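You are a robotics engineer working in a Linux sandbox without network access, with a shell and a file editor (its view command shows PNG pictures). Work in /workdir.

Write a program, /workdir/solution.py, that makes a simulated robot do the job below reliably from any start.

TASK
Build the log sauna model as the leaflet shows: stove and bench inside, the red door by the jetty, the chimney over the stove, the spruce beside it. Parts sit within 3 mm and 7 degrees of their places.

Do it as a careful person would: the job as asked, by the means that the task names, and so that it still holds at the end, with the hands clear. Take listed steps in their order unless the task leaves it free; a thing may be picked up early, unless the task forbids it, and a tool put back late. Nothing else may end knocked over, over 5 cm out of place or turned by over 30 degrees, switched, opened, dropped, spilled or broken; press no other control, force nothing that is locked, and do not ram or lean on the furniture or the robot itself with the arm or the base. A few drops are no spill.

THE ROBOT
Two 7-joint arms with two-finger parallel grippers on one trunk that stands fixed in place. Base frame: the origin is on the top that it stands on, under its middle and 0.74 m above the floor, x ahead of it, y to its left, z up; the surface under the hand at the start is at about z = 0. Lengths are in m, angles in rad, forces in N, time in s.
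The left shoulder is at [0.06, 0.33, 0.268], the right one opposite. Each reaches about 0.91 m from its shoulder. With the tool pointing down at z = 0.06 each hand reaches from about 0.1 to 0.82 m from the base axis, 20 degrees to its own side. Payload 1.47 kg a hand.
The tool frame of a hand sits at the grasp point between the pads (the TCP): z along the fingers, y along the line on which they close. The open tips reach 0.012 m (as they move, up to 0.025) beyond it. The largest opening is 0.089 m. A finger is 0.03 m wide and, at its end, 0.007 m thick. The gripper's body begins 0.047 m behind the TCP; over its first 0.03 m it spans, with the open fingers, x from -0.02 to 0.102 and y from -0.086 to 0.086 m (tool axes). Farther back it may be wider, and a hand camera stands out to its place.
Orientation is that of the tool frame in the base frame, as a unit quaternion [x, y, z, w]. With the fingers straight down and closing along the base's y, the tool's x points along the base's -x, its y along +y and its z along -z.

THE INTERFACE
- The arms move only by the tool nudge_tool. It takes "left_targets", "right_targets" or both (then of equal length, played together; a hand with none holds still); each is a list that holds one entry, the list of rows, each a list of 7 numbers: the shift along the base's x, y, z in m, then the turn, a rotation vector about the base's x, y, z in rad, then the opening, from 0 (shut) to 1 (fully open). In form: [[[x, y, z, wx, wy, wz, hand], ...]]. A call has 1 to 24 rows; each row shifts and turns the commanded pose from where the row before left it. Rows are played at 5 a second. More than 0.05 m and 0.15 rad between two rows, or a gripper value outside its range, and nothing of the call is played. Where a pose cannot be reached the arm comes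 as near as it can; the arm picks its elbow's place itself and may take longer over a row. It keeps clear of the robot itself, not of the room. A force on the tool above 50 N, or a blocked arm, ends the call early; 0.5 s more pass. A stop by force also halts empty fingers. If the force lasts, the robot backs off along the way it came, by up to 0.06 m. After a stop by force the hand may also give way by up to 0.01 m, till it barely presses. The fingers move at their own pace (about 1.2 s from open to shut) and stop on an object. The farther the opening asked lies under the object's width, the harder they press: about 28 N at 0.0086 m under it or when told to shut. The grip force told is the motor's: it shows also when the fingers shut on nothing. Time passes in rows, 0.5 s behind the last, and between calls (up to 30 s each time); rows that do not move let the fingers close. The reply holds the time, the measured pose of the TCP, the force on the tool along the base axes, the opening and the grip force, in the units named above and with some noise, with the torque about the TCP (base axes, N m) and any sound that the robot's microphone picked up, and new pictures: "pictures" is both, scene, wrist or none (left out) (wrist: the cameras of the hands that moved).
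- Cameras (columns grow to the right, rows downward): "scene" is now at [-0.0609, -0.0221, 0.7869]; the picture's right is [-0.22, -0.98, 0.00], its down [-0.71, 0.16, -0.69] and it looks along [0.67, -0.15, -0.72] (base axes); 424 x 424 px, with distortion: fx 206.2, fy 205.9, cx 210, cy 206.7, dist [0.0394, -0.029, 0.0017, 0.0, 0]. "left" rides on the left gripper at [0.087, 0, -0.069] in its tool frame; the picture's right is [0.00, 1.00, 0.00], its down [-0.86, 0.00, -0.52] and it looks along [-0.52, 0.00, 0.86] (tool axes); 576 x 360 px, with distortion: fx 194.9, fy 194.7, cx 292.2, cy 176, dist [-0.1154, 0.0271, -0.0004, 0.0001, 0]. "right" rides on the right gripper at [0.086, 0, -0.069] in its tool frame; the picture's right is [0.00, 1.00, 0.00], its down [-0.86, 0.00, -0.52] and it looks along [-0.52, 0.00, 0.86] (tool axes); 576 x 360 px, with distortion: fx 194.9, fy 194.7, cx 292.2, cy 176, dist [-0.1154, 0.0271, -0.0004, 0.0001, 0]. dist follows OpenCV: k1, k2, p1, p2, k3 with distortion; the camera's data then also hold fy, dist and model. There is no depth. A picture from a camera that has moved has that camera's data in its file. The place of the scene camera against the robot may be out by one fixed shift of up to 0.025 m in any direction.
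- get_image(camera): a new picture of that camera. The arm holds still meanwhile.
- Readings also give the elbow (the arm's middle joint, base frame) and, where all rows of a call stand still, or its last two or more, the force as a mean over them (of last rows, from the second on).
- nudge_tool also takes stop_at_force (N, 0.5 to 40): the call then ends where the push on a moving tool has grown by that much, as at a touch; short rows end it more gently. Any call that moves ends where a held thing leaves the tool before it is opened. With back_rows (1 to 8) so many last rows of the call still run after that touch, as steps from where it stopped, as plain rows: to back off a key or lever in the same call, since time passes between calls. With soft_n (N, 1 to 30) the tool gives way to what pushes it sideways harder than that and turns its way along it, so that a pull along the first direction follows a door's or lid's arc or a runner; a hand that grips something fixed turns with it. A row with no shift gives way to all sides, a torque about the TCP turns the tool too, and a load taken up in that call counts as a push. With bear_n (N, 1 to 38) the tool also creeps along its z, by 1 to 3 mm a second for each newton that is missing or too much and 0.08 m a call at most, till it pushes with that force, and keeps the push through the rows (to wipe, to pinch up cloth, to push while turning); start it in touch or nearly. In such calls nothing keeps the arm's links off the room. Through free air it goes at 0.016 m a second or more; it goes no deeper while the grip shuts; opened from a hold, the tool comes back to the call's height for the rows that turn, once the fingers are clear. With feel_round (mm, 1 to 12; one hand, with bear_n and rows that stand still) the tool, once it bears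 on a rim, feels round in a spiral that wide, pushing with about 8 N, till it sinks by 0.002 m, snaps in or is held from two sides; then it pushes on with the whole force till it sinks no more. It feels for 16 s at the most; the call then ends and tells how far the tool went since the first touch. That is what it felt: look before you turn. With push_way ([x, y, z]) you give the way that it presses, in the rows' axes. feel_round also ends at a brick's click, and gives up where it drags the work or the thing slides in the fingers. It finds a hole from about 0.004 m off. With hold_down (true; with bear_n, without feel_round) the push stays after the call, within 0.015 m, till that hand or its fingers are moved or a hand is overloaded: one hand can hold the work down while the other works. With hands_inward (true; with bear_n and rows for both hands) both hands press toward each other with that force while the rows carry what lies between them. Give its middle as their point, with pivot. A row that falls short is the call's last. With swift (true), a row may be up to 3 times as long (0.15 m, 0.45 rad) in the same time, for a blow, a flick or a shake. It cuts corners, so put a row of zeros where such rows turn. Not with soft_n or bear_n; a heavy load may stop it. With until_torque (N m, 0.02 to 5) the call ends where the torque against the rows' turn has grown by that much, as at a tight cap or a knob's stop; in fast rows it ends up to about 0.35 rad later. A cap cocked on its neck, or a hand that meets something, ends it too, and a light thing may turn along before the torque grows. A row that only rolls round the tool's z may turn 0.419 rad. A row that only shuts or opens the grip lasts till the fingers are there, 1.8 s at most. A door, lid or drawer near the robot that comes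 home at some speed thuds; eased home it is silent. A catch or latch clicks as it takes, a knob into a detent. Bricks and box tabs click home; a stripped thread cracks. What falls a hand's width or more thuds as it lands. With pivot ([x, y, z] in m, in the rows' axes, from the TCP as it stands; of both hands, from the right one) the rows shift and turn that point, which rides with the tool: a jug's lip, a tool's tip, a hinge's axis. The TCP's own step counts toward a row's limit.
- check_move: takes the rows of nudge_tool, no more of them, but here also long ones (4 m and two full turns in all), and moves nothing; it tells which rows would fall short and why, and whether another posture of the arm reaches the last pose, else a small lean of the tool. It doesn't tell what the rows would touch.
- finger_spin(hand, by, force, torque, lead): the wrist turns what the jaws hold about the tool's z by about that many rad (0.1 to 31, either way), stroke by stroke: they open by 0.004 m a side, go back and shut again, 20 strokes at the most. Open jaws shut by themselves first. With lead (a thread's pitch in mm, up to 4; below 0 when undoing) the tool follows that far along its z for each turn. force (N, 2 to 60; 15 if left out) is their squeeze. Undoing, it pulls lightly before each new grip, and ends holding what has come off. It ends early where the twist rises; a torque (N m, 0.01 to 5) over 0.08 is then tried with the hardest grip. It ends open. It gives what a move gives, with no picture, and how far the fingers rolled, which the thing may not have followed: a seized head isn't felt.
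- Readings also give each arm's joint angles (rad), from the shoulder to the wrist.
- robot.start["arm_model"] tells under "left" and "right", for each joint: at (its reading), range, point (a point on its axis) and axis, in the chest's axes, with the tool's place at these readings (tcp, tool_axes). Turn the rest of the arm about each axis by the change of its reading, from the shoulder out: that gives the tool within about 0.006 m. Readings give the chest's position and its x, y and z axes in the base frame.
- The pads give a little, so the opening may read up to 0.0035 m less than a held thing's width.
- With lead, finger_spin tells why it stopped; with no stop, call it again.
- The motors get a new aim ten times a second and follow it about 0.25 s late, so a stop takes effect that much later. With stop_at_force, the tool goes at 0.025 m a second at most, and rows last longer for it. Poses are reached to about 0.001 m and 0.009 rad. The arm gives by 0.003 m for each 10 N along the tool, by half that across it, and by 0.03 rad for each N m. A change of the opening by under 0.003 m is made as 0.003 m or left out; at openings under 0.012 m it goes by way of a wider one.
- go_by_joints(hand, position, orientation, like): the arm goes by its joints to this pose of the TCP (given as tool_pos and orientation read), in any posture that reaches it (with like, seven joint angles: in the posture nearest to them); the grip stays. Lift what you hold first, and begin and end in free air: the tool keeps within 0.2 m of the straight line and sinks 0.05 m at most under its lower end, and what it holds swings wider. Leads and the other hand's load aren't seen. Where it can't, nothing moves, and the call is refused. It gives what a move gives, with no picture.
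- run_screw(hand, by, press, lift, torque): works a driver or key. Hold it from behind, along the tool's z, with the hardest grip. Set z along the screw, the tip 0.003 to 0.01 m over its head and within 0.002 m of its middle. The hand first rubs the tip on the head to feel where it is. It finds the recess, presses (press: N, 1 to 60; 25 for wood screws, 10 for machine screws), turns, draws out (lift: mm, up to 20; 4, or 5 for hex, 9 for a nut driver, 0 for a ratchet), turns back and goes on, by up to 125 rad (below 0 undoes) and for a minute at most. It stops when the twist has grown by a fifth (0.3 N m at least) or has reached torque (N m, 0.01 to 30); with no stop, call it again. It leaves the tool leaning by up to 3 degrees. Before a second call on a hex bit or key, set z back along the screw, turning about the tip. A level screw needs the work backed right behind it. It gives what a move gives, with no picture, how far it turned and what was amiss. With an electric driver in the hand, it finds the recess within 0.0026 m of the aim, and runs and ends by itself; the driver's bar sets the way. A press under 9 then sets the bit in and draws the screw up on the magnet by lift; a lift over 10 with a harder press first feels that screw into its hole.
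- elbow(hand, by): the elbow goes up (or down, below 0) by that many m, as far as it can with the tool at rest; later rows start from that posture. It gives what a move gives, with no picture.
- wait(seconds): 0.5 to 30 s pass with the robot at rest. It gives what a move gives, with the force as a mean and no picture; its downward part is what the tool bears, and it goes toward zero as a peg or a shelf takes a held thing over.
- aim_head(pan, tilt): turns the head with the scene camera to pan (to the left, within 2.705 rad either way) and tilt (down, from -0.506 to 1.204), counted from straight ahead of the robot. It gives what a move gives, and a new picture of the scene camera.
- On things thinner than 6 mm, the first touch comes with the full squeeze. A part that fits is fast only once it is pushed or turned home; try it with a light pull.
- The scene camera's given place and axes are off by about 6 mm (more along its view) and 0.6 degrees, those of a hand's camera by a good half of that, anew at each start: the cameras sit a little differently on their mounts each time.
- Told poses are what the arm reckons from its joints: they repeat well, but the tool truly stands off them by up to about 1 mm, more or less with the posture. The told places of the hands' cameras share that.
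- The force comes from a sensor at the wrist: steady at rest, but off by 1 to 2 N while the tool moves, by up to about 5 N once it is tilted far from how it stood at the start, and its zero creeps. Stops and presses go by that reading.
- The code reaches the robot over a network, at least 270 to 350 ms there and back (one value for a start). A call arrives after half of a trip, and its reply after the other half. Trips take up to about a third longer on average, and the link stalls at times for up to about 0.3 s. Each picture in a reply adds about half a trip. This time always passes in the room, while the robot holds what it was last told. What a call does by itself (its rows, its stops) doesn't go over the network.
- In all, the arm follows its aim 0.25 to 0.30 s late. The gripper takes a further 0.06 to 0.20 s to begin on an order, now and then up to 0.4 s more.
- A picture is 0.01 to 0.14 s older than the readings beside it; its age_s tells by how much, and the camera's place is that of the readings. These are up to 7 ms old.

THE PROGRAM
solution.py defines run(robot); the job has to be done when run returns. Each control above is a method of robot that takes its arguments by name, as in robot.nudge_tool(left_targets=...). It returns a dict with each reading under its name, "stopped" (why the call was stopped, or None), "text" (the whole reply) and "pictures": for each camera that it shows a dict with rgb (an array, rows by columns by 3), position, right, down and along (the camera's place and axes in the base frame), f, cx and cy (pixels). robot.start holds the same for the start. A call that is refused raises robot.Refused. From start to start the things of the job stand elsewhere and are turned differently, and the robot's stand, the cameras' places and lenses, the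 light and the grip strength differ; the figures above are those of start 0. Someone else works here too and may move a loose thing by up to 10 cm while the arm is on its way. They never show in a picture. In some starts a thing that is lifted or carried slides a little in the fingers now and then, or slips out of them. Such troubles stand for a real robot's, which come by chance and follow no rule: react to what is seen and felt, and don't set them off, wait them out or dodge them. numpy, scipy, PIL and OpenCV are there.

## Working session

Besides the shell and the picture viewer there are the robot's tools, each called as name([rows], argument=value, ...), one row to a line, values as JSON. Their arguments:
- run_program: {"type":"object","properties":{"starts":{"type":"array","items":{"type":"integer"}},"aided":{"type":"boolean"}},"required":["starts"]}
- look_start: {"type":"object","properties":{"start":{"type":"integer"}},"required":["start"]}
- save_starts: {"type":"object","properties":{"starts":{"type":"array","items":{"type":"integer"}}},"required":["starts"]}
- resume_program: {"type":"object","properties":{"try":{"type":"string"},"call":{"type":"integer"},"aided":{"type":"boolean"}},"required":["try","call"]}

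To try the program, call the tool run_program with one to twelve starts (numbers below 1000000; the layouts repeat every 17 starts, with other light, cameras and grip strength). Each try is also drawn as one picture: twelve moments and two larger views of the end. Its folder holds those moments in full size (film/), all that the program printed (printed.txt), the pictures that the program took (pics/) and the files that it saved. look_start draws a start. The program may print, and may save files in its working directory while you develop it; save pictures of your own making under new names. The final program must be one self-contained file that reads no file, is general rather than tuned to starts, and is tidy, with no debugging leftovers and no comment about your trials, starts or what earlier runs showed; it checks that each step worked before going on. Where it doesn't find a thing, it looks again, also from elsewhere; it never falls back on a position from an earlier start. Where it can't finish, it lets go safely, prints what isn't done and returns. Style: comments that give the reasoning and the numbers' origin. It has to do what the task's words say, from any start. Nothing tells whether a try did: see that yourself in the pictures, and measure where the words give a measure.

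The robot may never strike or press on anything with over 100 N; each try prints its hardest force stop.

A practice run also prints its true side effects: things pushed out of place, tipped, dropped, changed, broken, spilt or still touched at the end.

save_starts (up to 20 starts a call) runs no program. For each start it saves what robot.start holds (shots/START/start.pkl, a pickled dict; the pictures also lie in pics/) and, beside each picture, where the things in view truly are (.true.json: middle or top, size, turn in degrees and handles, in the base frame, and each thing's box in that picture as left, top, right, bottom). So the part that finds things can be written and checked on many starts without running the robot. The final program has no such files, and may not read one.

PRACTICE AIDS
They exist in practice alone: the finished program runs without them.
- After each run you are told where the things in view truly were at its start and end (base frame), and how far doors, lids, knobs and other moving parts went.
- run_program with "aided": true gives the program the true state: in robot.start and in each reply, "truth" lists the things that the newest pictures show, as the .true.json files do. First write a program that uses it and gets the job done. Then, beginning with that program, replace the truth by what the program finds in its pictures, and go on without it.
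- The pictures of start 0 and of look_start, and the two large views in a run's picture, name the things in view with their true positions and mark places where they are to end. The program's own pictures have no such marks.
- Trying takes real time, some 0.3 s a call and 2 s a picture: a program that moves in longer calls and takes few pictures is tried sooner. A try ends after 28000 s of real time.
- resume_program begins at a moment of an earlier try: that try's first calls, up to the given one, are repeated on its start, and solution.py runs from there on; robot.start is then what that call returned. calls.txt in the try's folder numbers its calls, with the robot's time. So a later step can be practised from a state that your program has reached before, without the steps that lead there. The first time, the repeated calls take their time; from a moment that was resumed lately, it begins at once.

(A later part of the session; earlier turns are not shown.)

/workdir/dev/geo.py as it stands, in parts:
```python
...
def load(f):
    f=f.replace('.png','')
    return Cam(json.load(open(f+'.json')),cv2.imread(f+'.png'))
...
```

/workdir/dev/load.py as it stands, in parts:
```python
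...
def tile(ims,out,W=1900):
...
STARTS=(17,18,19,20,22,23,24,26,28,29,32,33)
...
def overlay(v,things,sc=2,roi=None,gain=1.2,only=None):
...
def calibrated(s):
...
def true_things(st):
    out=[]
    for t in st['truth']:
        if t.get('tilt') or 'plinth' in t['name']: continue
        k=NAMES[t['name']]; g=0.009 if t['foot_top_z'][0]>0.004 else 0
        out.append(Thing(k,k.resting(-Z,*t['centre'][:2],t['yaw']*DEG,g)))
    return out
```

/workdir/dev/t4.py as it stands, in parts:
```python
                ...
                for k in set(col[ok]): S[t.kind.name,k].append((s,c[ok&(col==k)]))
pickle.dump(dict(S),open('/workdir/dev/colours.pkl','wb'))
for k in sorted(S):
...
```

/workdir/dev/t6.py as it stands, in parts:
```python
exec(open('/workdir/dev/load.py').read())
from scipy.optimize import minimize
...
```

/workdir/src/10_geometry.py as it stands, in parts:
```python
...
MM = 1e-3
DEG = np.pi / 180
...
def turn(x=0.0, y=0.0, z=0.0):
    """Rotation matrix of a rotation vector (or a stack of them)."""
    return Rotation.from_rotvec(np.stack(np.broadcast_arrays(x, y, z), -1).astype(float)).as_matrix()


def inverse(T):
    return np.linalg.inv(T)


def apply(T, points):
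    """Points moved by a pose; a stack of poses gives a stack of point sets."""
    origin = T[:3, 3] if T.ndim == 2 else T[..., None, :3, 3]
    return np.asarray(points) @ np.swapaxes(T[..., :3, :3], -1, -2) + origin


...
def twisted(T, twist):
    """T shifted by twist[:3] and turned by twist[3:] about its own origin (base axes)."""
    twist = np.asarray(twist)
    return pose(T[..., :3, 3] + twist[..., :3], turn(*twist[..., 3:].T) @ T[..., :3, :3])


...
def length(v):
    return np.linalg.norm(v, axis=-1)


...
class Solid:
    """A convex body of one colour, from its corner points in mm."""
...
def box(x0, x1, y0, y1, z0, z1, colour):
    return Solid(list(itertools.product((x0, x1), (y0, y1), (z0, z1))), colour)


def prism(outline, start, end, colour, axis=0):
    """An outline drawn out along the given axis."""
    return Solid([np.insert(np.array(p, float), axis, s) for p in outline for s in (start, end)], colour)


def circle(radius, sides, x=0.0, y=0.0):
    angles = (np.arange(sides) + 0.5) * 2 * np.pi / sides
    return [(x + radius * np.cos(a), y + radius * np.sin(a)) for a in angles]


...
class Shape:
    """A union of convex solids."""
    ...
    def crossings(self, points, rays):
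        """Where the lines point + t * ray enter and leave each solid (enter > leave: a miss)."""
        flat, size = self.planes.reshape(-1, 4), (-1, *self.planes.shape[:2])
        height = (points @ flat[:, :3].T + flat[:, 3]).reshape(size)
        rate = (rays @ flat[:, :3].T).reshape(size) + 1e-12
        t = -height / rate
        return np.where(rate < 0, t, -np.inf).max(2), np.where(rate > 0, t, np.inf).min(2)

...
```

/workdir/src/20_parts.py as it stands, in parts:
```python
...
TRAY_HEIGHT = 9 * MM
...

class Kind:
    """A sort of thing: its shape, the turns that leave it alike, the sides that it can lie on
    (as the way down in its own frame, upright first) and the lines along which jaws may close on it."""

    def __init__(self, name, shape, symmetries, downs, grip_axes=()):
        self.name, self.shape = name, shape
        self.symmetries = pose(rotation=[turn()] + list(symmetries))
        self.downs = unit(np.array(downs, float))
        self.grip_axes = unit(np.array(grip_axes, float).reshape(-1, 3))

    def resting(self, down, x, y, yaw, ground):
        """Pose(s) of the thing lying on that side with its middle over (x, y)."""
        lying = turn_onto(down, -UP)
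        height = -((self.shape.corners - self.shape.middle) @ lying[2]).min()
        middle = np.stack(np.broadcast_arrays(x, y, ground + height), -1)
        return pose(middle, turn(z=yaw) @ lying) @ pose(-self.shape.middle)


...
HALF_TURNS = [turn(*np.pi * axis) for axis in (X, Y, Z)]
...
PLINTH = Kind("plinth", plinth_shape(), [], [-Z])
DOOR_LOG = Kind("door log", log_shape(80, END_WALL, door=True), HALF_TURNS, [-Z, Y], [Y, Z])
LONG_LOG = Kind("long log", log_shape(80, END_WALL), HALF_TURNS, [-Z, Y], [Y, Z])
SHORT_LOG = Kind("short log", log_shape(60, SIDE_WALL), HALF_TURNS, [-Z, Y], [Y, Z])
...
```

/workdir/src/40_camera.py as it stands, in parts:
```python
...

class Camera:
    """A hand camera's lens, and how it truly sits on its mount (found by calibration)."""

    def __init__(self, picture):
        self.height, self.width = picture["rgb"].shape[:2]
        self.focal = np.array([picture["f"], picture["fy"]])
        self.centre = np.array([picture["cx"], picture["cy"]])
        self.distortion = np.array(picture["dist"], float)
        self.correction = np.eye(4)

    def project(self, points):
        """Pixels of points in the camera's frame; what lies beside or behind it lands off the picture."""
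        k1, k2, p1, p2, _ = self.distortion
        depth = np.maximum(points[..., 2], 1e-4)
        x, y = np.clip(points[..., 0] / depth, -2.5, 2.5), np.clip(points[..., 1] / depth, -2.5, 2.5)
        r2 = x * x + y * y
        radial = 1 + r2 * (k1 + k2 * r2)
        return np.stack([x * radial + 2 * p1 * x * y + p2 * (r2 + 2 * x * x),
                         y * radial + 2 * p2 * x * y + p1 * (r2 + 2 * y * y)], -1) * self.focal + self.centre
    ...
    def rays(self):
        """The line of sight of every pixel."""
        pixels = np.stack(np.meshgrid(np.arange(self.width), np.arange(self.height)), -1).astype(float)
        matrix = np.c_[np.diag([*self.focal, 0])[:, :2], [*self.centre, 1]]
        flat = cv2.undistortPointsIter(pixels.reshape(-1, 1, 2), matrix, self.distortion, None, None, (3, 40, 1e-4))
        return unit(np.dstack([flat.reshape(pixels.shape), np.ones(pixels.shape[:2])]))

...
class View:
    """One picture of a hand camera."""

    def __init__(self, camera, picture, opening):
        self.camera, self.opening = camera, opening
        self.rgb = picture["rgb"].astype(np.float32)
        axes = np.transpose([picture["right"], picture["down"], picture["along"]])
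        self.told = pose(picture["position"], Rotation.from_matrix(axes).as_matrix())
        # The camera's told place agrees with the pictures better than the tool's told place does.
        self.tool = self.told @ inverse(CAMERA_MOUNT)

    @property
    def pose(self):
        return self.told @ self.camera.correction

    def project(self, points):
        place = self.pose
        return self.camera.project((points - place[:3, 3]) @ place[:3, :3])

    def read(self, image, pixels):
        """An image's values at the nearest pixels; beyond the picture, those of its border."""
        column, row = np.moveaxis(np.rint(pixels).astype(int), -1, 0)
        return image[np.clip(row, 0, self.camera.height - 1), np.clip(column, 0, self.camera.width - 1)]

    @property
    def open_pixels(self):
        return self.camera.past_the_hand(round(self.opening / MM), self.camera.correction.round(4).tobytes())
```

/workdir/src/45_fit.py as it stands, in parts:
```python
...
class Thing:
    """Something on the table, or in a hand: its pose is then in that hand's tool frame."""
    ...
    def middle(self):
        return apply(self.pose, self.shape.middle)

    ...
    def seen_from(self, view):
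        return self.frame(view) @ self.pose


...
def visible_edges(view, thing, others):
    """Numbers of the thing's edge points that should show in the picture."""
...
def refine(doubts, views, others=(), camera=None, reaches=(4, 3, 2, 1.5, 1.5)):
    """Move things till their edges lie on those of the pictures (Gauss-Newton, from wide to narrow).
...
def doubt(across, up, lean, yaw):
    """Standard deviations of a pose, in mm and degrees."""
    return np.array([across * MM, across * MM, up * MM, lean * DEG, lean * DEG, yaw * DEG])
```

```bash
cd /workdir && cat > dev/t7.py <<'E'
exec(open('/workdir/dev/load.py').read())
def ortho(vs,P):
    acc=0;W=0
    for v in vs:
        uv=v.project(P); d=length(P-v.pose[:3,3]); w=v.read(v.open_pixels,uv)/d**10
        acc=acc+cv2.remap(v.rgb,uv.astype('f4'),None,cv2.INTER_CUBIC)*w[...,None];W=W+w
    return np.clip(acc/(W[...,None]+1e-9)*1.25,0,255).astype('u1')[...,::-1].copy()
ims=[]
for s in (17,29,24,20):
    st,cams,vs,P=calibrated(s)
    y0=round(P.middle[1],1)
    x,y=np.meshgrid(0.8-np.arange(480)*MM,y0+0.4-np.arange(950)*MM,indexing='ij')
    im=ortho([v for v in vs],np.dstack([x,y,0*x+0.009]))
    for k in range(0,950,100): cv2.putText(im,f'{y0+0.4-k*MM:.2f}',(k,475),0,0.4,(0,255,255)); im[460:,k]=255
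    ims.append(im)
tile(ims,'v/a.png')
d=pickle.load(open('dev/colours.pkl','rb'))
for k,v in d.items():
    v=np.vstack(v) if isinstance(v,list) else v
    print(k[0],k[1],v.shape,np.percentile(v,[10,50,90],axis=0).T.round(2).tolist())
E
python3 dev/t7.py
```

```text
Traceback (most recent call last):
  File "/workdir/dev/t7.py", line 19, in <module>
    v=np.vstack(v) if isinstance(v,list) else v
      ~~~~~~~~~^^^
ValueError: setting an array element with a sequence. The requested array has an inhomogeneous shape after 1 dimensions. The detected shape was (2,) + inhomogeneous part.
```

View /workdir/v/a.png

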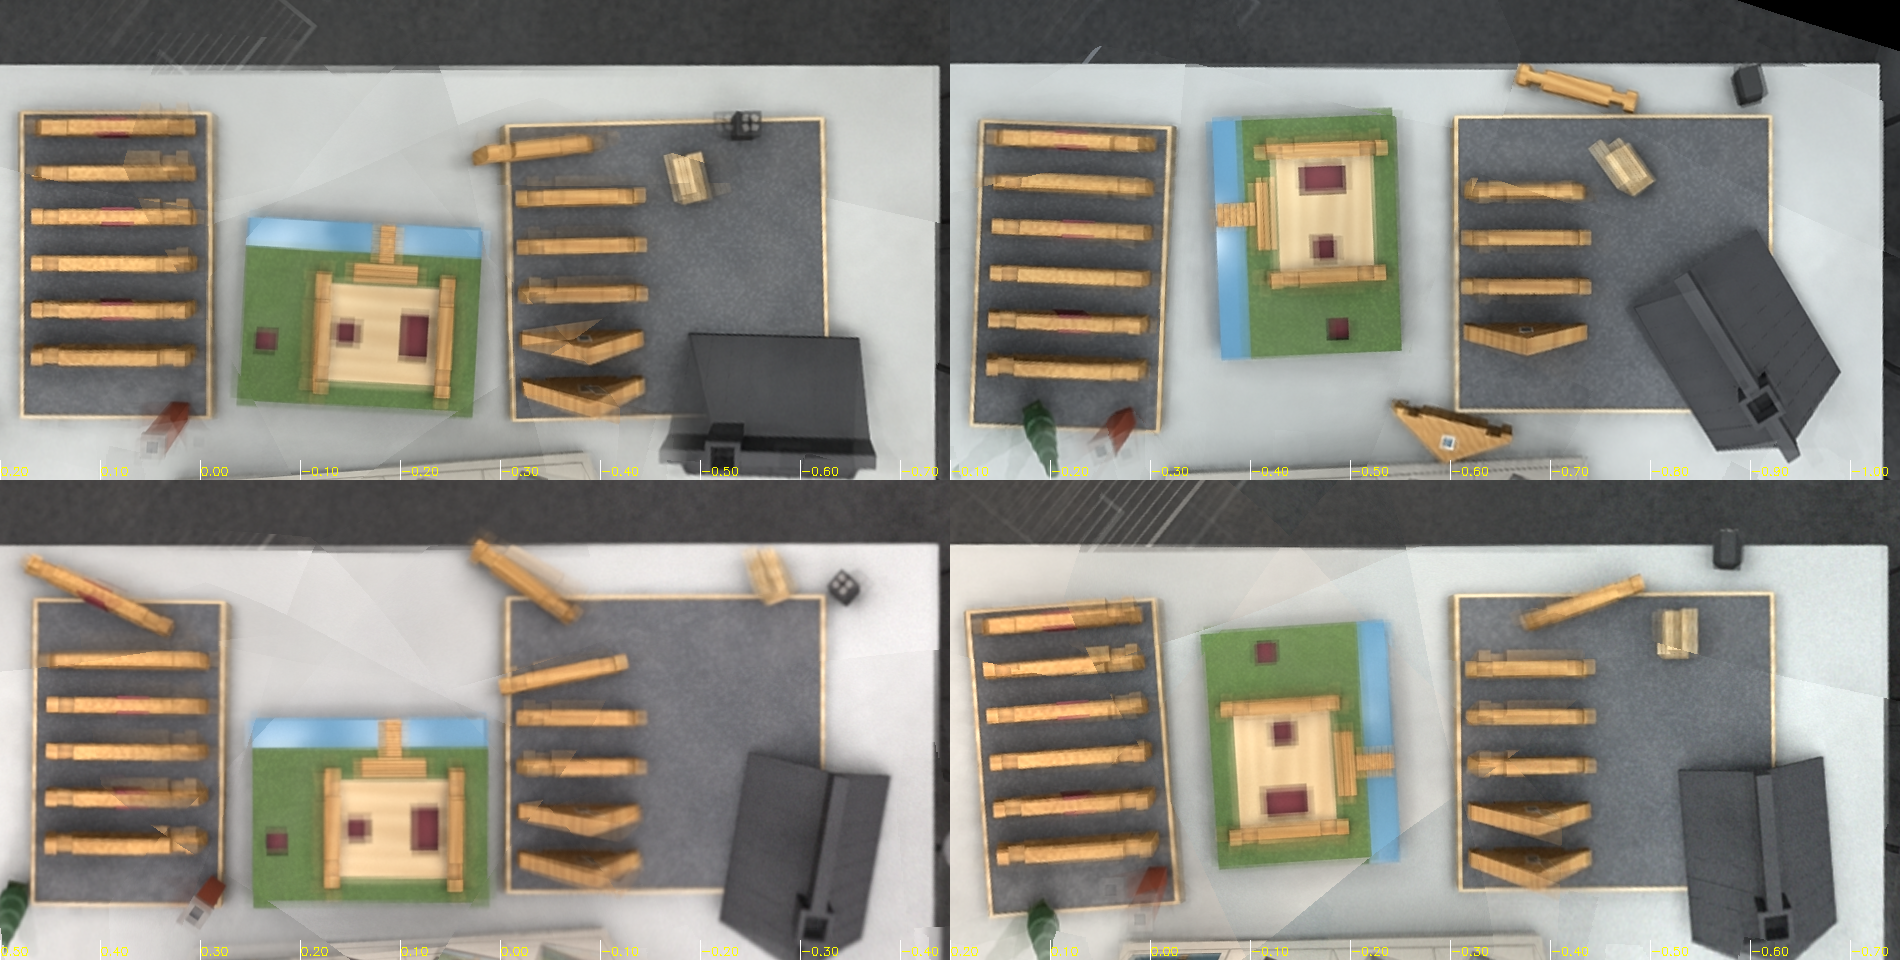

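```bash
cd /workdir && cat dev/t4.py; cat > dev/t7.py <<'E'
exec(open('/workdir/dev/load.py').read())
d=pickle.load(open('dev/colours.pkl','rb'))
for k,v in d.items():
    v=np.vstack([x[1] for x in v])
    print(k[0],k[1],v.shape,np.percentile(v,[10,50,90],axis=0).T.astype(float).round(2).tolist())
for s in STARTS:
    st,cams,vs,P=calibrated(s)
    v0=[v for v in vs if v.hand=='right' and v.tag=='high'][0]
    px=v0.rgb[v0.open_pixels]; m=px.min(1); white=np.median(px[m>np.percentile(m,75)],0)
    L=[t for t in true_things(st) if t.kind is SHORT_LOG][0].middle
    x,y=np.meshgrid(np.arange(0.56,0.66,0.004),L[1]-np.arange(0.07,0.2,0.004)); G=np.dstack([x,y,0*x+.009]).reshape(-1,3)
    F=[]
    for v in vs:
        if v.hand!='right': continue
        uv=v.project(G); ok=v.read(v.open_pixels,uv); l=np.log(v.read(v.rgb,uv)[ok]/white+.03); F.append(np.c_[l[:,0]-l[:,1],l[:,1]-l[:,2],l.mean(1)])
    print(s,white,'felt',np.percentile(np.vstack(F),[25,50,75],axis=0).T.astype(float).round(2).tolist())
    for k in d:
        if k[1] in('slate','iron') and 'chim' not in k[0]:
            w=[x[1] for x in d[k] if x[0]==s]
            if w: print('     ',k[1],np.percentile(np.vstack(w),[25,50,75],axis=0).T.astype(float).round(2).tolist())
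E
python3 dev/t7.py
```

```text
exec(open('/workdir/dev/load.py').read())
from collections import defaultdict
S=defaultdict(list)
for s in STARTS:
    st,cams,vs,P=calibrated(s)
    th=true_things(st); V=[v for v in vs if v.tag!='high']
    p0=[t.pose for t in th]
    r=refine({t:doubt(3,2,1,3) for t in th},V,[P])
    print(s,' '.join(f"{t.kind.name[:2]}{np.round((t.pose[2,3]-p[2,3])*1000,1)}/{r[t]:.2f}" for t,p in zip(th,p0)))
    for h in cams:
        hv=[v for v in vs if v.hand==h]
        if not hv: continue
        px=hv[0].rgb.reshape(-1,3); m=px.min(1); white=np.median(px[m>np.percentile(m,75)],0); print('   ',h,white)
        for v in V:
            if v.hand!=h: continue
            img=cv2.GaussianBlur(v.rgb,(0,0),0.7)
            for t in th+[P]:
                p=t.shape.skin(3*MM); T=t.seen_from(v); eye=inverse(T)[:3,3]
                q=apply(T,p+0.3*MM*unit(eye-p)); ok=unhidden(v,q,th+[P])&(length(q)<0.36)
                col=t.shape.colours[t.shape.depths(p-0.05*MM*unit(eye-p)).argmin(1)]
                c=v.read(img,v.camera.project(q))/white
                for k in set(col[ok]): S[t.kind.name,k].append((s,c[ok&(col==k)]))
pickle.dump(dict(S),open('/workdir/dev/colours.pkl','wb'))
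for k in sorted(S):
    c=np.log(np.vstack([x for _,x in S[k]])+0.03); f=np.c_[c[:,0]-c[:,1],c[:,1]-c[:,2],c.mean(1)]
    print(k,len(c),*[np.percentile(f[:,i],[15,50,85]).round(2) for i in range(3)])
door log wood (60114, 3) [[0.38, 0.66, 1.1], [0.29, 0.51, 0.85], [0.2, 0.35, 0.57]]
door log red (9185, 3) [[0.24, 0.44, 0.62], [0.13, 0.27, 0.4], [0.12, 0.26, 0.38]]
long log wood (75341, 3) [[0.35, 0.61, 1.1], [0.27, 0.47, 0.86], [0.18, 0.33, 0.57]]
plinth grass (170379, 3) [[0.42, 0.49, 0.59], [0.5, 0.59, 0.68], [0.32, 0.39, 0.49]]
plinth wood (66496, 3) [[0.6, 0.87, 1.05], [0.5, 0.68, 0.82], [0.3, 0.44, 0.55]]
plinth pale (92688, 3) [[0.73, 1.06, 1.19], [0.61, 0.92, 1.05], [0.48, 0.72, 0.84]]
plinth red (24543, 3) [[0.35, 0.48, 0.62], [0.23, 0.31, 0.53], [0.23, 0.32, 0.51]]
plinth water (53980, 3) [[0.46, 0.54, 0.86], [0.64, 0.75, 1.0], [0.69, 0.9, 1.12]]
short log wood (98042, 3) [[0.43, 0.67, 1.08], [0.34, 0.53, 0.83], [0.22, 0.37, 0.56]]
gable wood (46236, 3) [[0.33, 0.66, 1.01], [0.23, 0.51, 0.77], [0.13, 0.35, 0.52]]
gable glass (353, 3) [[0.3, 0.4, 0.52], [0.22, 0.3, 0.42], [0.13, 0.21, 0.33]]
stove stone (876, 3) [[0.47, 0.57, 0.68], [0.46, 0.55, 0.67], [0.45, 0.55, 0.66]]
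stove iron (3987, 3) [[0.19, 0.32, 0.54], [0.19, 0.32, 0.53], [0.19, 0.32, 0.53]]
bench pale (7574, 3) [[0.56, 0.81, 1.14], [0.49, 0.7, 0.99], [0.4, 0.55, 0.77]]
chimney brick (1931, 3) [[0.3, 0.41, 0.57], [0.17, 0.24, 0.34], [0.12, 0.2, 0.32]]
chimney stone (140, 3) [[0.5, 0.7, 0.89], [0.41, 0.69, 0.88], [0.37, 0.67, 0.87]]
chimney iron (312, 3) [[0.46, 0.61, 0.71], [0.45, 0.59, 0.69], [0.45, 0.59, 0.68]]
roof slate (37995, 3) [[0.27, 0.34, 0.41], [0.27, 0.34, 0.41], [0.29, 0.36, 0.43]]
spruce grass (93, 3) [[0.16, 0.21, 0.27], [0.19, 0.24, 0.29], [0.14, 0.2, 0.27]]
spruce fir (974, 3) [[0.18, 0.27, 0.59], [0.26, 0.36, 0.64], [0.18, 0.28, 0.58]]
17 [171. 173. 170.] felt [[-0.01, 0.0, 0.12], [-0.03, -0.03, 0.16], [-0.73, -0.6, -0.46]]
      iron [[0.21, 0.27, 0.39], [0.21, 0.27, 0.38], [0.21, 0.27, 0.38]]
18 [200. 208. 212.] felt [[-0.01, -0.01, -0.0], [-0.04, -0.04, -0.03], [-0.67, -0.59, -0.49]]
19 [176. 179. 174.] felt [[-0.01, 0.0, 0.06], [-0.04, -0.03, 0.06], [-0.69, -0.59, -0.46]]
20 [176. 182. 180.] felt [[-0.01, -0.0, 0.02], [-0.04, -0.03, -0.0], [-0.65, -0.56, -0.4]]
22 [134. 139. 138.] felt [[-0.02, -0.0, 0.02], [-0.05, -0.03, -0.01], [-0.71, -0.59, -0.48]]
      iron [[0.3, 0.37, 0.42], [0.3, 0.37, 0.41], [0.31, 0.38, 0.43]]
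      slate [[0.33, 0.36, 0.38], [0.33, 0.36, 0.38], [0.35, 0.38, 0.4]]
23 [190. 191. 182.] felt [[-0.01, -0.0, 0.0], [-0.04, -0.04, -0.03], [-0.64, -0.57, -0.48]]
      iron [[0.25, 0.33, 0.47], [0.25, 0.32, 0.45], [0.25, 0.32, 0.44]]
24 [188. 183. 182.] felt [[-0.03, -0.02, -0.01], [-0.04, -0.03, -0.03], [-0.59, -0.56, -0.48]]
      iron [[0.32, 0.44, 0.55], [0.32, 0.44, 0.56], [0.33, 0.44, 0.56]]
26 [168. 172. 165.] felt [[-0.01, -0.01, 0.0], [-0.04, -0.03, -0.02], [-0.65, -0.59, -0.51]]
      iron [[0.2, 0.26, 0.34], [0.2, 0.27, 0.34], [0.2, 0.27, 0.35]]
      slate [[0.31, 0.33, 0.36], [0.31, 0.33, 0.36], [0.32, 0.34, 0.38]]
28 [174. 174. 169.] felt [[-0.02, -0.01, 0.0], [-0.05, -0.04, -0.03], [-0.7, -0.61, -0.53]]
      iron [[0.22, 0.31, 0.41], [0.22, 0.31, 0.41], [0.22, 0.32, 0.41]]
      slate [[0.3, 0.33, 0.37], [0.3, 0.33, 0.37], [0.32, 0.35, 0.39]]
29 [169. 174. 174.] felt [[-0.01, -0.0, 0.01], [-0.04, -0.03, -0.01], [-0.7, -0.6, -0.48]]
32 [187. 184. 182.] felt [[-0.0, 0.01, 0.02], [-0.04, -0.03, -0.01], [-0.71, -0.64, -0.53]]
      iron [[0.22, 0.3, 0.36], [0.22, 0.3, 0.36], [0.23, 0.31, 0.37]]
33 [156. 160. 157.] felt [[-0.01, 0.0, 0.05], [-0.04, -0.03, 0.05], [-0.68, -0.62, -0.47]]
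```

```bash
cd /workdir && python3 - <<'E'
import re
p='src/40_camera.py'; s=open(p).read()
s=s.replace('''class Camera:
    """A hand camera's lens''','''# Colours as measured on the parts against the table's white: ln(red / green), ln(green / blue) and the
# mean ln of the three, then their spreads. Shade changes the last one most.
COLOURS = {
    "wood": ((0.25, 0.38, -0.55), (0.07, 0.10, 0.45)), "pale": ((0.14, 0.23, -0.2), (0.05, 0.07, 0.35)),
    "brick": ((0.56, 0.2, -1.2), (0.15, 0.12, 0.4)), "red": ((0.5, 0.0, -1.0), (0.15, 0.1, 0.4)),
    "grass": ((-0.18, 0.4, -0.7), (0.07, 0.12, 0.4)), "fir": ((-0.28, 0.25, -1.15), (0.1, 0.1, 0.35)),
    "water": ((-0.31, -0.17, -0.3), (0.1, 0.07, 0.3)), "slate": ((0.0, -0.04, -1.05), (0.04, 0.04, 0.16)),
    "iron": ((0.0, -0.01, -1.4), (0.06, 0.06, 0.28)), "stone": ((0.02, 0.01, -0.5), (0.04, 0.04, 0.3)),
    "felt": ((-0.01, -0.04, -0.6), (0.03, 0.03, 0.13)), "paper": ((0.02, 0.04, -0.1), (0.04, 0.05, 0.2)),
    "bark": ((0.3, 0.3, -1.2), (0.2, 0.2, 0.5)), "glass": ((0.1, 0.15, -0.7), (0.2, 0.3, 0.6)),
}


class Camera:
    """A hand camera's lens''')
s=s.replace('''        self.correction = np.eye(4)

''','''        self.correction = np.eye(4)
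        self.white = None

    def balance(self, view):
        """Take the white from a wide picture of the table, which is the brightest large thing in it."""
        pixels = view.rgb[view.open_pixels]
        least = pixels.min(1)
        self.white = np.median(pixels[least > np.percentile(least, 75)], 0)

''')
s=s.replace('''    @property
    def open_pixels(self):''','''    @functools.lru_cache(maxsize=100)
    def likeness(self, colour):
        """How like that colour each pixel is: near 1 within one spread, a half at two."""
        red, green, blue = np.log(cv2.GaussianBlur(self.rgb, (0, 0), 0.6) / self.camera.white + 0.03).transpose(2, 0, 1)
        usual, spread = COLOURS[colour]
        off = (np.dstack([red - green, green - blue, (red + green + blue) / 3]) - usual) / spread
        return (1 / (1 + ((off ** 2).sum(2) / 4) ** 2)).astype(np.float32)

    @property
    def open_pixels(self):''')
open(p,'w').write(s)
p='src/20_parts.py'; s=open(p).read()
s=s.replace('''class Kind:
''','''def tray_shape(x, y):
    """A board with a felt on it."""
    return Shape([box(-x, x, -y, y, 0, 8.4, "pale"), box(4 - x, x - 4, 4 - y, y - 4, 8.4, 8.7, "felt")], 5 * MM)


def leaflet_shape():
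    """An A3 board that leans back by 30 degrees on a foot. Its origin is the middle of its lower edge."""
    def sheet(left, right, low, high, back, front, colour):
        return Solid(box(back, front, left, right, low, high, colour).corners / MM @ turn(y=-30 * DEG).T, colour)

    gussets = [prism([(-5, 0), (-160, 0), (-120, 200)], y - 3, y + 3, "paper", axis=1) for y in (-140, 140)]
    return Shape([sheet(-211, 211, 3, 300, -4, 0, "paper"), sheet(112, 175, 28, 83, 0, 0.2, "iron"),
                  box(-165, -2, -211, 211, 0, 3, "paper")] + gussets, 4 * MM)


class Kind:
''')
s=s.replace('''DOOR_LOG = Kind''','''NARROW_TRAY = Kind("narrow tray", tray_shape(153, 97), HALF_TURNS[2:], [-Z])
WIDE_TRAY = Kind("wide tray", tray_shape(148.5, 160), HALF_TURNS[2:], [-Z])
LEAFLET = Kind("leaflet", leaflet_shape(), [], [-Z])
DOOR_LOG = Kind''')
open(p,'w').write(s)
E
cat > src/50_search.py <<'E'
# ---------------------------------------------------------------------------
# Finding things: by colour first, then by edges
# ---------------------------------------------------------------------------

def painted(view, things):
    """Which solid shows at each pixel (-1: none), and the list of these solids."""
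    solids = [(solid, thing.seen_from(view)) for thing in things for solid in thing.shape.solids]
    numbers = np.full(view.rgb.shape[:2], -1)
    depths = np.full(numbers.shape, np.inf)
    for number, (solid, place) in enumerate(solids):
        corners = apply(place, solid.corners)
        # The lens bends long edges, so the window is taken round points along them.
        pixels = view.camera.project(np.linspace(corners[:, None], corners[None], 5).reshape(-1, 3))
        (u0, v0), (u1, v1) = np.maximum([pixels.min(0) - 2, pixels.max(0) + 3], 0).astype(int)
        window = np.s_[v0:v1, u0:u1]
        planes = solid.planes @ inverse(place)
        rate = view.camera.rays[window] @ planes[:, :3].T + 1e-12
        enter = np.where(rate < 0, -planes[:, 3] / rate, 0).max(2)
        hit = (enter < np.where(rate > 0, -planes[:, 3] / rate, np.inf).min(2)) & (enter < depths[window])
        numbers[window][hit], depths[window][hit] = number, enter[hit]
    return numbers, [solid for solid, _ in solids]


@functools.cache
def probes(kind, side):
    """Points of a thing that lies on that side: some on its top, by colour, and some round it."""
    shape, lying = kind.shape, kind.resting(kind.downs[side], 0, 0, 0, 0)
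    steps = np.linspace(-1.3, 1.3, 90) * shape.radius + 0.1 * MM
    above = apply(inverse(lying), [(x, y, 1) for x in steps for y in steps])
    enter, leave = shape.crossings(above, np.tile(kind.downs[side], (len(above), 1)))
    enter[enter > leave] = np.inf
    hit = np.isfinite(enter.min(1))
    top = above + np.where(hit, enter.min(1), 1 - apply(lying, shape.middle)[2])[:, None] * kind.downs[side]
    away = cv2.distanceTransform(1 - hit.reshape(90, 90).astype(np.uint8), cv2.DIST_L2, 3).ravel() * np.diff(steps)[0]
    random = np.random.default_rng(0)
    colours = np.where(hit, shape.colours[enter.argmin(1)], "")
    names, counts = np.unique(colours[hit], return_counts=True)
    # Small patches get more than their share: they tell the thing's front from its back.
    shares = np.sqrt(counts) / np.sqrt(counts).sum()
    on_top = {name: random.choice(top[colours == name], round(48 * share))
              for name, share in zip(names, shares) if share > 0.1}
    ring = (away > 4 * MM) & (away < 8 * MM + 0.1 * shape.radius)
    return on_top, names[counts.argmax()], random.choice(top[ring], 24)


class Search:
    """Looks for things in some pictures. What is known already is left out of account."""

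    def __init__(self, views, known=()):
        self.views, self.known = views, []
        self.free = {view: view.open_pixels.copy() for view in views}
        for thing in known:
            self.add(thing)

    def add(self, thing):
        self.known.append(thing)
        if thing.kind not in (NARROW_TRAY, WIDE_TRAY):
            for view in self.views:
                self.free[view] &= cv2.dilate((painted(view, [thing])[0] >= 0).astype(np.uint8), None) == 0

    def share(self, points, colour):
        """How like the colour each set of points looks. Near pictures count most, and
        what no picture shows counts as a third."""
        middles = points.mean(1)
        nearness = np.array([view.read(view.open_pixels, view.project(middles)) / length(middles - view.pose[:3, 3]) ** 3
                             for view in self.views])
        nearness /= nearness.max(0) + 1e-9
        total, weight = np.full(len(points), 0.1), np.full(len(points), 0.3)
        for view, near in zip(self.views, nearness):
            chosen = np.flatnonzero(near > 0.3)
            pixels = view.project(points[chosen])
            free = view.read(self.free[view], pixels)
            total[chosen] += near[chosen] * np.where(free, view.read(view.likeness(colour), pixels), 0.1).mean(1)
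            weight[chosen] += near[chosen] * np.where(free, 1, 0.3).mean(1)
        return total / weight

    def colour_match(self, kind, side, places, thinned=1):
        on_top, main, around = probes(kind, side)
        match = sum(len(points) * self.share(apply(places, points[::thinned]), colour)
                    for colour, points in on_top.items()) / sum(map(len, on_top.values()))
        return match - 0.5 * self.share(apply(places, around[::thinned]), main)

    def guesses(self, kind, side, area, count):
        """The poses on that side that fit the colours best: from a grid, then bettered by random steps."""
        shape, down = kind.shape, kind.downs[side]
        pitch = 3 * MM + shape.radius / 25
        x, y = (grid.ravel() for grid in np.meshgrid(*(np.arange(low, high, pitch) for low, high in area)))
        ground = np.zeros(len(x))
        for tray in self.known:
            if tray.kind in (NARROW_TRAY, WIDE_TRAY):
                ground[tray.shape.depths(apply(inverse(tray.pose), np.c_[x, y, 0 * x + MM])).min(1) < 0] = TRAY_HEIGHT
        if shape.radius < 0.09:
            middles = apply(kind.resting(down, x, y, 0, ground), shape.middle[None])
            likely = self.share(middles, probes(kind, side)[1]) > 0.35
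            x, y, ground = x[likely], y[likely], ground[likely]
        upright = np.isclose(kind.symmetries[:, :3, :3] @ down @ down, 1).sum()
        yaws = np.arange(0, 2 * np.pi / upright, 1.5 * pitch / shape.radius)
        places = kind.resting(down, x[:, None], y[:, None], yaws, ground[:, None]).reshape(-1, 4, 4)
        places = places[np.argsort(-self.colour_match(kind, side, places, 6))[:4000]]
        places = places[np.argsort(-self.colour_match(kind, side, places))]
        random, found = np.random.default_rng(0), []
        while len(places) and len(found) < count:
            best = places[0] @ pose(shape.middle)
            middles = apply(places, shape.middle[None])[:, 0]
            places = places[length(apply(inverse(best), middles) / (shape.high - shape.low)) > 0.8]
            for scale in (1, 1, 0.6, 0.6, 0.3):
                spread = np.r_[np.full(3, pitch / 2), np.full(3, pitch / shape.radius)] * scale
                twists = random.normal(size=(120, 6)) * spread * loose(kind) * (np.arange(120) > 0)[:, None]
                matches = self.colour_match(kind, side, twisted(best, twists) @ pose(-shape.middle))
                best = twisted(best, twists[matches.argmax()])
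            found.append((matches.max(), best @ pose(-shape.middle)))
        return found

    def nearest_views(self, thing, count=6):
        views = [view for view in self.views if view.read(self.free[view], view.project(thing.middle))]
        return sorted(views, key=lambda view: length(thing.middle - view.pose[:3, 3]))[:count]

    def colour_support(self, thing):
        """How well its colours fill the thing's outline, less half of how much they spill over it."""
        inside, outside = [np.zeros(1)], [np.zeros(1)]
        for view in self.nearest_views(thing):
            numbers, solids = painted(view, [thing])
            free = self.free[view]
            inside += [view.likeness(solid.colour)[free & (numbers == k)] for k, solid in enumerate(solids)]
            near, far = (cv2.dilate((numbers >= 0).astype(np.uint8), None, iterations=n) for n in (1, 3))
            outside.append(view.likeness(probes(thing.kind, 0)[1])[free & (far > near)])
        return np.concatenate(inside).mean() - 0.5 * np.concatenate(outside).mean()

    def settle(self, thing):
        """Fit the thing to the edges, and tell how well colours and edges then speak for it (up to 1)."""
        doubts = {thing: doubt(6, 4, 6, 6) * np.maximum(loose(thing.kind), 1e-4)}
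        edges = refine(doubts, self.nearest_views(thing), self.known, reaches=(5, 4, 3, 3, 2, 1.5, 1.5))[thing]
        return edges * self.colour_support(thing)

    def find(self, kind, area, count=1):
        """Up to so many things of a kind within the area ((x from, to), (y from, to)), with their support."""
        guesses = [guess for side in range(len(kind.downs)) for guess in self.guesses(kind, side, area, count + 2)]
        guesses = sorted(guesses, key=lambda guess: -guess[0])[:2 * count + 2 * len(kind.downs)]
        places = [place for match, place in guesses if match > guesses[0][0] / 2]
        if len(kind.symmetries) == 1:
            # Seen from above, colours hardly tell the ends of such a thing apart.
            middle = pose(kind.shape.middle)
            places += [twisted(place @ middle, [0, 0, 0, 0, 0, np.pi]) @ inverse(middle) for place in places]
        things = [Thing(kind, place) for place in places]
        return sorted(((self.settle(thing), thing) for thing in things), key=lambda found: -found[0])


def loose(kind):
    """Which parts of a twist are open: the parts may lean on something, the rest stands flat on the table."""
    return np.ones(6) if len(kind.grip_axes) else np.array([1, 1, 0, 0, 0, 1])


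E
cat >> dev/load.py <<'E'
def balanced(s):
    st,cams,vs,P=calibrated(s)
    for h in cams:
        hv=[v for v in vs if v.hand==h and v.tag=='high']
        if hv: cams[h].balance(hv[0] if h=='right' else hv[-1])
    return st,cams,vs,P
def show(t): return f"{t.kind.name} {np.round(t.middle*1000).astype(int).tolist()} yaw {np.arctan2(t.pose[1,0],t.pose[0,0])/DEG:.0f} tilt {np.arccos(np.clip(t.pose[2,2],-1,1))/DEG:.0f}"
E
cat > dev/t8.py <<'E'
exec(open('/workdir/dev/load.py').read())
for s in map(int,sys.argv[1:]):
    st,cams,vs,P=balanced(s); print('--',s,show(P))
    V=[v for v in vs if v.hand=='right' and v.tag=='high']
    t0=time.time(); f=Search(V).find(PLINTH,((0.4,0.7),(-0.7,0.4))); print(round(time.time()-t0,1),[(round(a,2),show(t)) for a,t in f])
    S=Search(vs,[P]); y=P.middle[1]
    for k,area in ((LEAFLET,((0.15,0.35),(y-0.25,y+0.25))),(NARROW_TRAY,((0.45,0.65),(y+0.1,y+0.4))),(WIDE_TRAY,((0.45,0.65),(y-0.45,y-0.15)))):
        t0=time.time(); f=S.find(k,area); print(round(time.time()-t0,1),[(round(a,2),show(t)) for a,t in f[:3]]); S.add(f[0][1])
    tile([overlay(v,S.known,1) for v in vs if v.tag!='plinth'][-9:],'v/a.png')
E
python3 dev/t8.py 29
```

```text
-- 29 plinth [566, -456, 15] yaw -178 tilt 0
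2.8 [(np.float64(0.78), 'plinth [566, -456, 15] yaw -178 tilt 0'), (np.float64(0.13), 'plinth [566, -456, 15] yaw 2 tilt 0')]
1.0 [(np.float64(0.16), 'leaflet [233, -580, 130] yaw 62 tilt 0'), (np.float64(0.11), 'leaflet [235, -589, 130] yaw -118 tilt 0'), (np.float64(0.09), 'leaflet [234, -297, 130] yaw -117 tilt 0')]
0.8 [(np.float64(0.02), 'narrow tray [553, -233, 4] yaw 51 tilt 0')]
0.5 [(np.float64(0.1), 'wide tray [568, -769, 4] yaw 12 tilt 0')]
```

```bash
cd /workdir && cat > dev/t9.py <<'E'
exec(open('/workdir/dev/load.py').read())
ims=[]
for s,p,yaw in ((29,(0.331,-0.524),0.046),(17,(0.331,-0.179),0.073)):
    st,cams,vs,P=balanced(s)
    L=Thing(LEAFLET,pose([*p,0],turn(z=yaw)))
    V=sorted(vs,key=lambda v:-len(visible_edges(v,L,[])))[:3]
    print(refine({L:doubt(6,.001,.001,3)},vs),show(L),L.pose[:3,3])
    for v in V:
        ims.append(overlay(v,[L],1))
    for v in V:
        ims.append((np.dstack([v.likeness('felt'),v.likeness('paper'),v.likeness('iron')])*255).astype('u1'))
tile(ims,'v/a.png')
E
python3 dev/t9.py
```

```text
{<__main__.Thing object at 0x7f05f5f49590>: np.float64(0.8514028238560692)} leaflet [246, -528, 130] yaw 3 tilt 0 [ 0.329 -0.524  0.   ]
{<__main__.Thing object at 0x7f05f5f450f0>: np.float64(0.8528427654966736)} leaflet [246, -186, 130] yaw 4 tilt 0 [ 0.329 -0.181  0.   ]
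```

View /workdir/v/a.png

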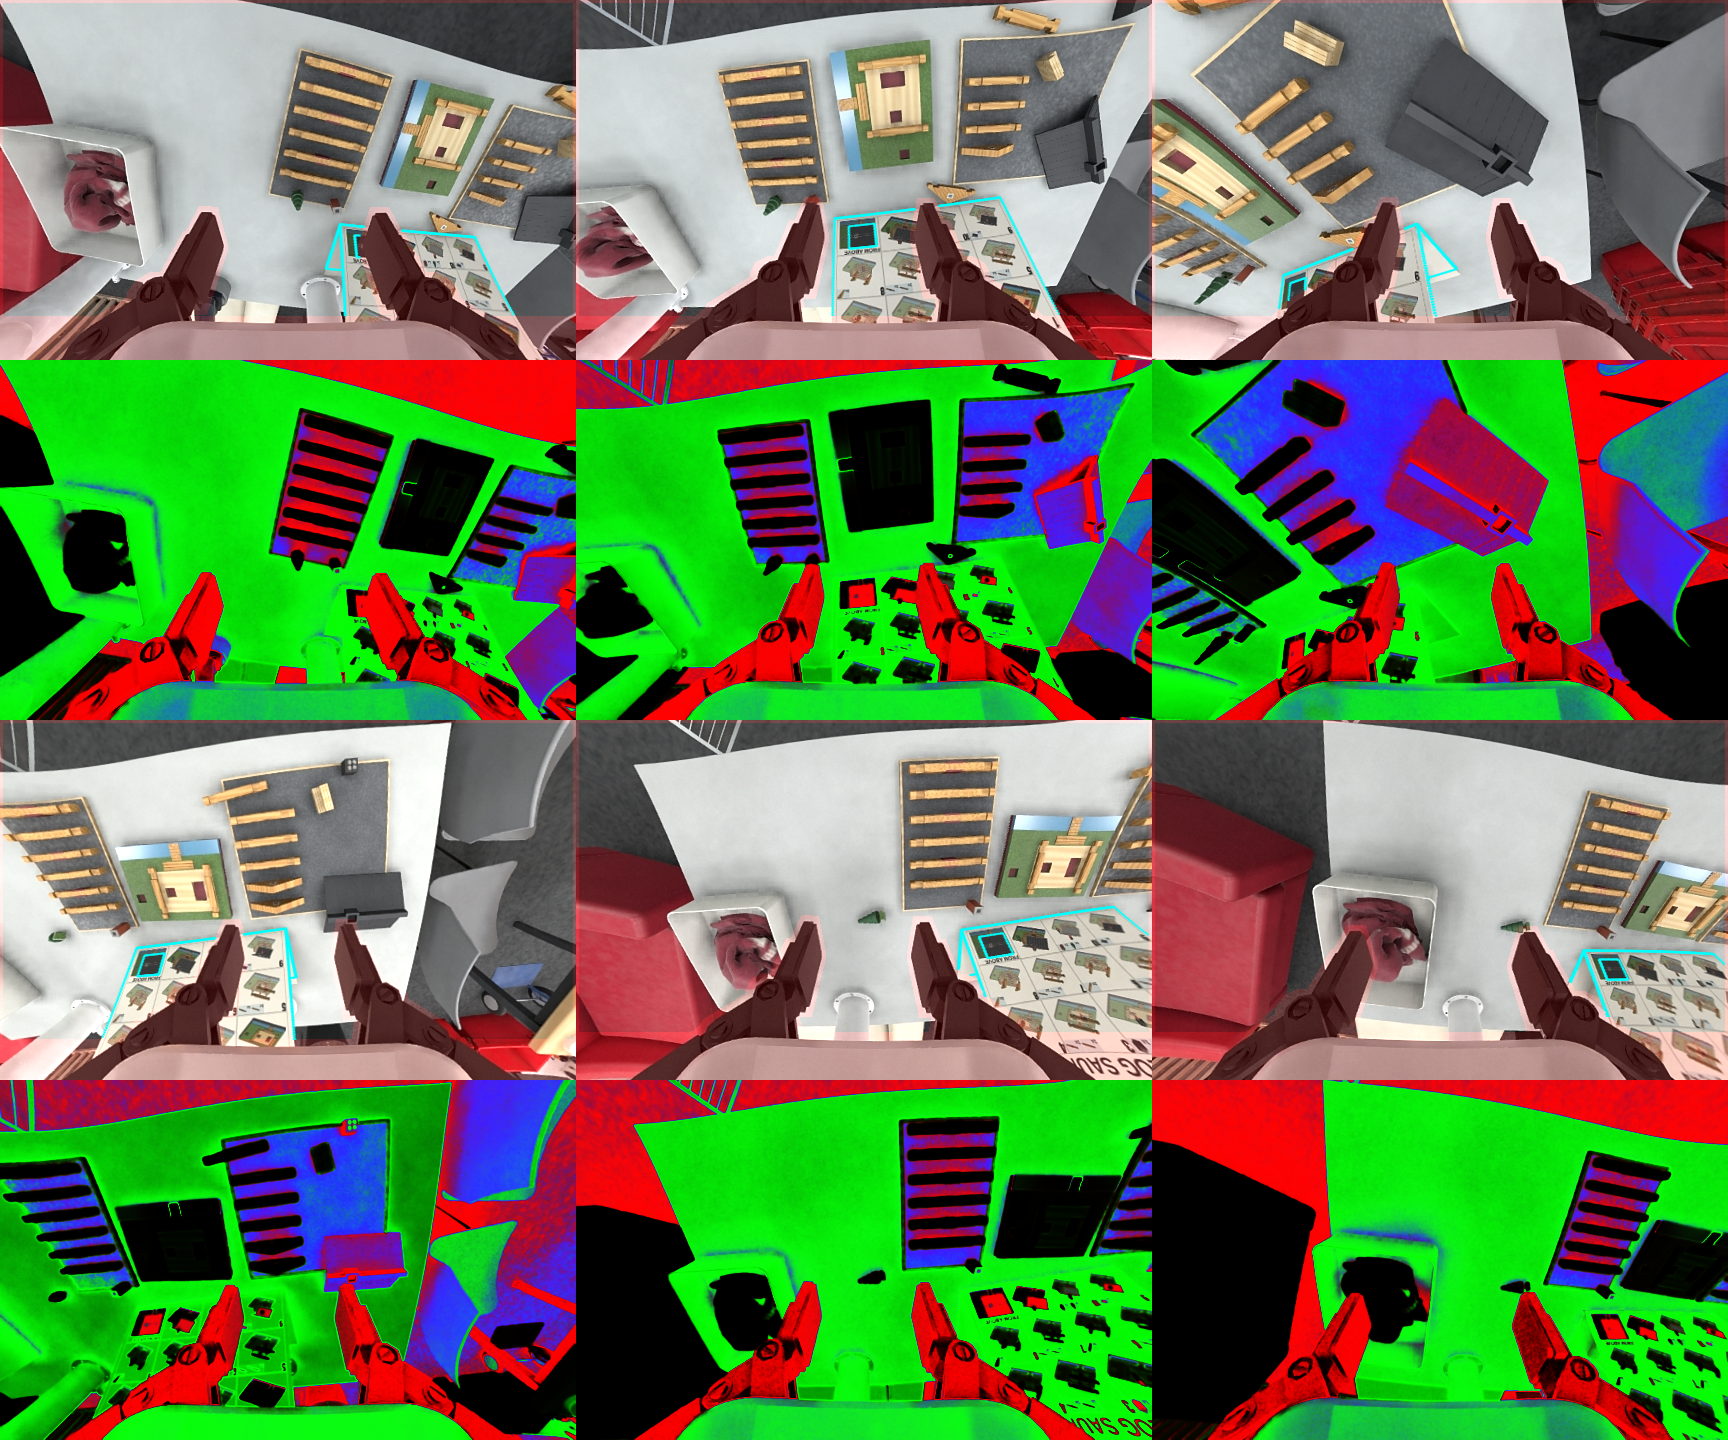

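```bash
cd /workdir && python3 - <<'E'
p='src/40_camera.py'; s=open(p).read()
s=s.replace('''    "felt": ((-0.01, -0.04, -0.6), (0.03, 0.03, 0.13)), "paper": ((0.02, 0.04, -0.1), (0.04, 0.05, 0.2)),
    "bark": ((0.3, 0.3, -1.2), (0.2, 0.2, 0.5)), "glass": ((0.1, 0.15, -0.7), (0.2, 0.3, 0.6)),
''','''    "bark": ((0.3, 0.3, -1.2), (0.2, 0.2, 0.5)), "glass": ((0.1, 0.15, -0.7), (0.2, 0.3, 0.6)),
    "white": ((0.01, 0.02, -0.05), (0.04, 0.05, 0.2)),
''')
s=s.replace('''a half at two."""
''','''a half at two.
        Of the colours that are not listed it is only known that they are not white."""
        if colour not in COLOURS:
            return 1 - self.likeness("white")
''')
open(p,'w').write(s)
p='src/20_parts.py'; s=open(p).read()
a=s.index('def leaflet_shape'); b=s.index('class Kind:')
s=s[:a]+'''LEAFLET_FACE = pose(rotation=turn(y=-30 * DEG))    # an A3 board that leans back, from its lower edge's middle


def leaflet_shape():
    def sheet(back, front, left, right, low, high, colour):
        return Solid(apply(LEAFLET_FACE, box(back, front, left, right, low, high, colour).corners) / MM, colour)

    gussets = [prism([(-5, 0), (-160, 0), (-120, 200)], y - 3, y + 3, "white", axis=1) for y in (-140, 140)]
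    return Shape([sheet(-4, 0, -211, 211, 3, 300, "white"), sheet(0, 0.2, 112, 175, 28, 83, "iron"),
                  box(-165, -2, -211, 211, 0, 3, "white")] + gussets, 4 * MM)


def leaflet_marks():
    """Points on the leaflet's twelve pictures, on the paper between them and on its dark plan view."""
    def spots(across, up, reach):
        return apply(LEAFLET_FACE, MM * np.array([(0, a + i, b + j) for a in across for b in up
                                                  for i, j in circle(reach, 3)]))

    rows = (50, 125, 215)
    return {"white": spots((-203, -102, 0, 102, 203), rows, 3), "print": spots((-152, -51, 51, 152), rows, 10),
            "iron": spots((128, 143, 158), (42, 55, 68), 5)}


'''+s[b:]
s=s.replace('8.4, "pale"), box(4','8.4, "board"), box(4')
open(p,'w').write(s)
p='src/50_search.py'; s=open(p).read()
s=s.replace('''    shape, lying = kind.shape, kind.resting(kind.downs[side], 0, 0, 0, 0)
''','''    if kind is LEAFLET:
        return leaflet_marks(), "print", leaflet_marks()["white"]
    shape, lying = kind.shape, kind.resting(kind.downs[side], 0, 0, 0, 0)
''')
s=s.replace('''    on_top = {name: random.choice(top[colours == name], round(48 * share))
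              for name, share in zip(names, shares) if share > 0.1}
    ring = (away > 4 * MM) & (away < 8 * MM + 0.1 * shape.radius)
    return on_top, names[counts.argmax()], random.choice(top[ring], 24)''','''    count = 30 + round(shape.radius / (2 * MM))
    on_top = {name: random.choice(top[colours == name], round(count * share))
              for name, share in zip(names, shares) if share > 0.1}
    ring = (away > 4 * MM) & (away < 8 * MM + 0.05 * shape.radius)
    return on_top, names[counts.argmax()], random.choice(top[ring], count)''')
open(p,'w').write(s)
E
python3 dev/t8.py 29 17 22 24 33
```

```text
-- 29 plinth [566, -456, 15] yaw -178 tilt 0
4.3 [(np.float64(0.78), 'plinth [566, -456, 15] yaw -178 tilt 0'), (np.float64(0.12), 'plinth [566, -459, 15] yaw 2 tilt 0')]
1.5 [(np.float64(0.15), 'leaflet [161, -268, 130] yaw -106 tilt 0'), (np.float64(0.13), 'leaflet [346, -241, 130] yaw 170 tilt 0'), (np.float64(0.13), 'leaflet [347, -241, 130] yaw -9 tilt 0')]
1.0 [(np.float64(0.69), 'narrow tray [525, -218, 4] yaw -2 tilt 0')]
1.0 [(np.float64(0.28), 'wide tray [537, -771, 4] yaw 4 tilt 0')]
-- 17 plinth [486, -161, 15] yaw 87 tilt 0
3.9 [(np.float64(0.72), 'plinth [486, -161, 15] yaw 87 tilt 0'), (np.float64(0.16), 'plinth [485, -161, 15] yaw -93 tilt 0')]
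2.2 [(np.float64(0.38), 'leaflet [241, -185, 130] yaw 6 tilt 0'), (np.float64(0.28), 'leaflet [240, -185, 130] yaw -173 tilt 0'), (np.float64(0.15), 'leaflet [171, -377, 130] yaw 71 tilt 0')]
1.2 [(np.float64(0.56), 'narrow tray [537, 86, 4] yaw -0 tilt 0'), (np.float64(0.17), 'narrow tray [481, -35, 4] yaw 92 tilt 0')]
1.0 [(np.float64(0.45), 'wide tray [532, -469, 4] yaw 1 tilt 0')]
-- 22 plinth [549, -100, 15] yaw 89 tilt 0
3.9 [(np.float64(0.66), 'plinth [548, -99, 15] yaw 89 tilt 0'), (np.float64(0.11), 'plinth [548, -98, 15] yaw -91 tilt 0')]
2.3 [(np.float64(0.49), 'leaflet [250, -134, 130] yaw 3 tilt 0'), (np.float64(0.21), 'leaflet [258, -139, 130] yaw -176 tilt 0'), (np.float64(0.2), 'leaflet [160, 91, 130] yaw -91 tilt 0')]
1.0 [(np.float64(0.48), 'narrow tray [524, 135, 4] yaw -177 tilt 0')]
1.0 [(np.float64(0.41), 'wide tray [535, -418, 4] yaw -180 tilt 0')]
-- 24 plinth [471, 130, 15] yaw 90 tilt 0
3.6 [(np.float64(0.62), 'plinth [471, 131, 15] yaw 90 tilt 0'), (np.float64(0.14), 'plinth [470, 131, 15] yaw -90 tilt 0')]
2.2 [(np.float64(0.31), 'leaflet [254, 96, 130] yaw 3 tilt 0'), (np.float64(0.17), 'leaflet [256, 96, 130] yaw -176 tilt 0'), (np.float64(0.14), 'leaflet [173, -121, 130] yaw 87 tilt 0')]
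1.0 [(np.float64(0.54), 'narrow tray [527, 374, 4] yaw -1 tilt 0')]
1.0 [(np.float64(0.16), 'wide tray [513, -154, 4] yaw 172 tilt 0')]
-- 33 plinth [539, -453, 15] yaw 96 tilt 0
3.4 [(np.float64(0.66), 'plinth [539, -453, 15] yaw 96 tilt 0'), (np.float64(0.1), 'plinth [539, -452, 15] yaw -84 tilt 0')]
1.5 [(np.float64(0.43), 'leaflet [258, -492, 130] yaw -1 tilt 0'), (np.float64(0.2), 'leaflet [257, -486, 130] yaw 179 tilt 0'), (np.float64(0.13), 'leaflet [168, -274, 130] yaw -93 tilt 0')]
0.8 [(np.float64(0.56), 'narrow tray [532, -212, 4] yaw -0 tilt 0')]
0.9 [(np.float64(0.18), 'wide tray [568, -764, 4] yaw -1 tilt 0')]
```

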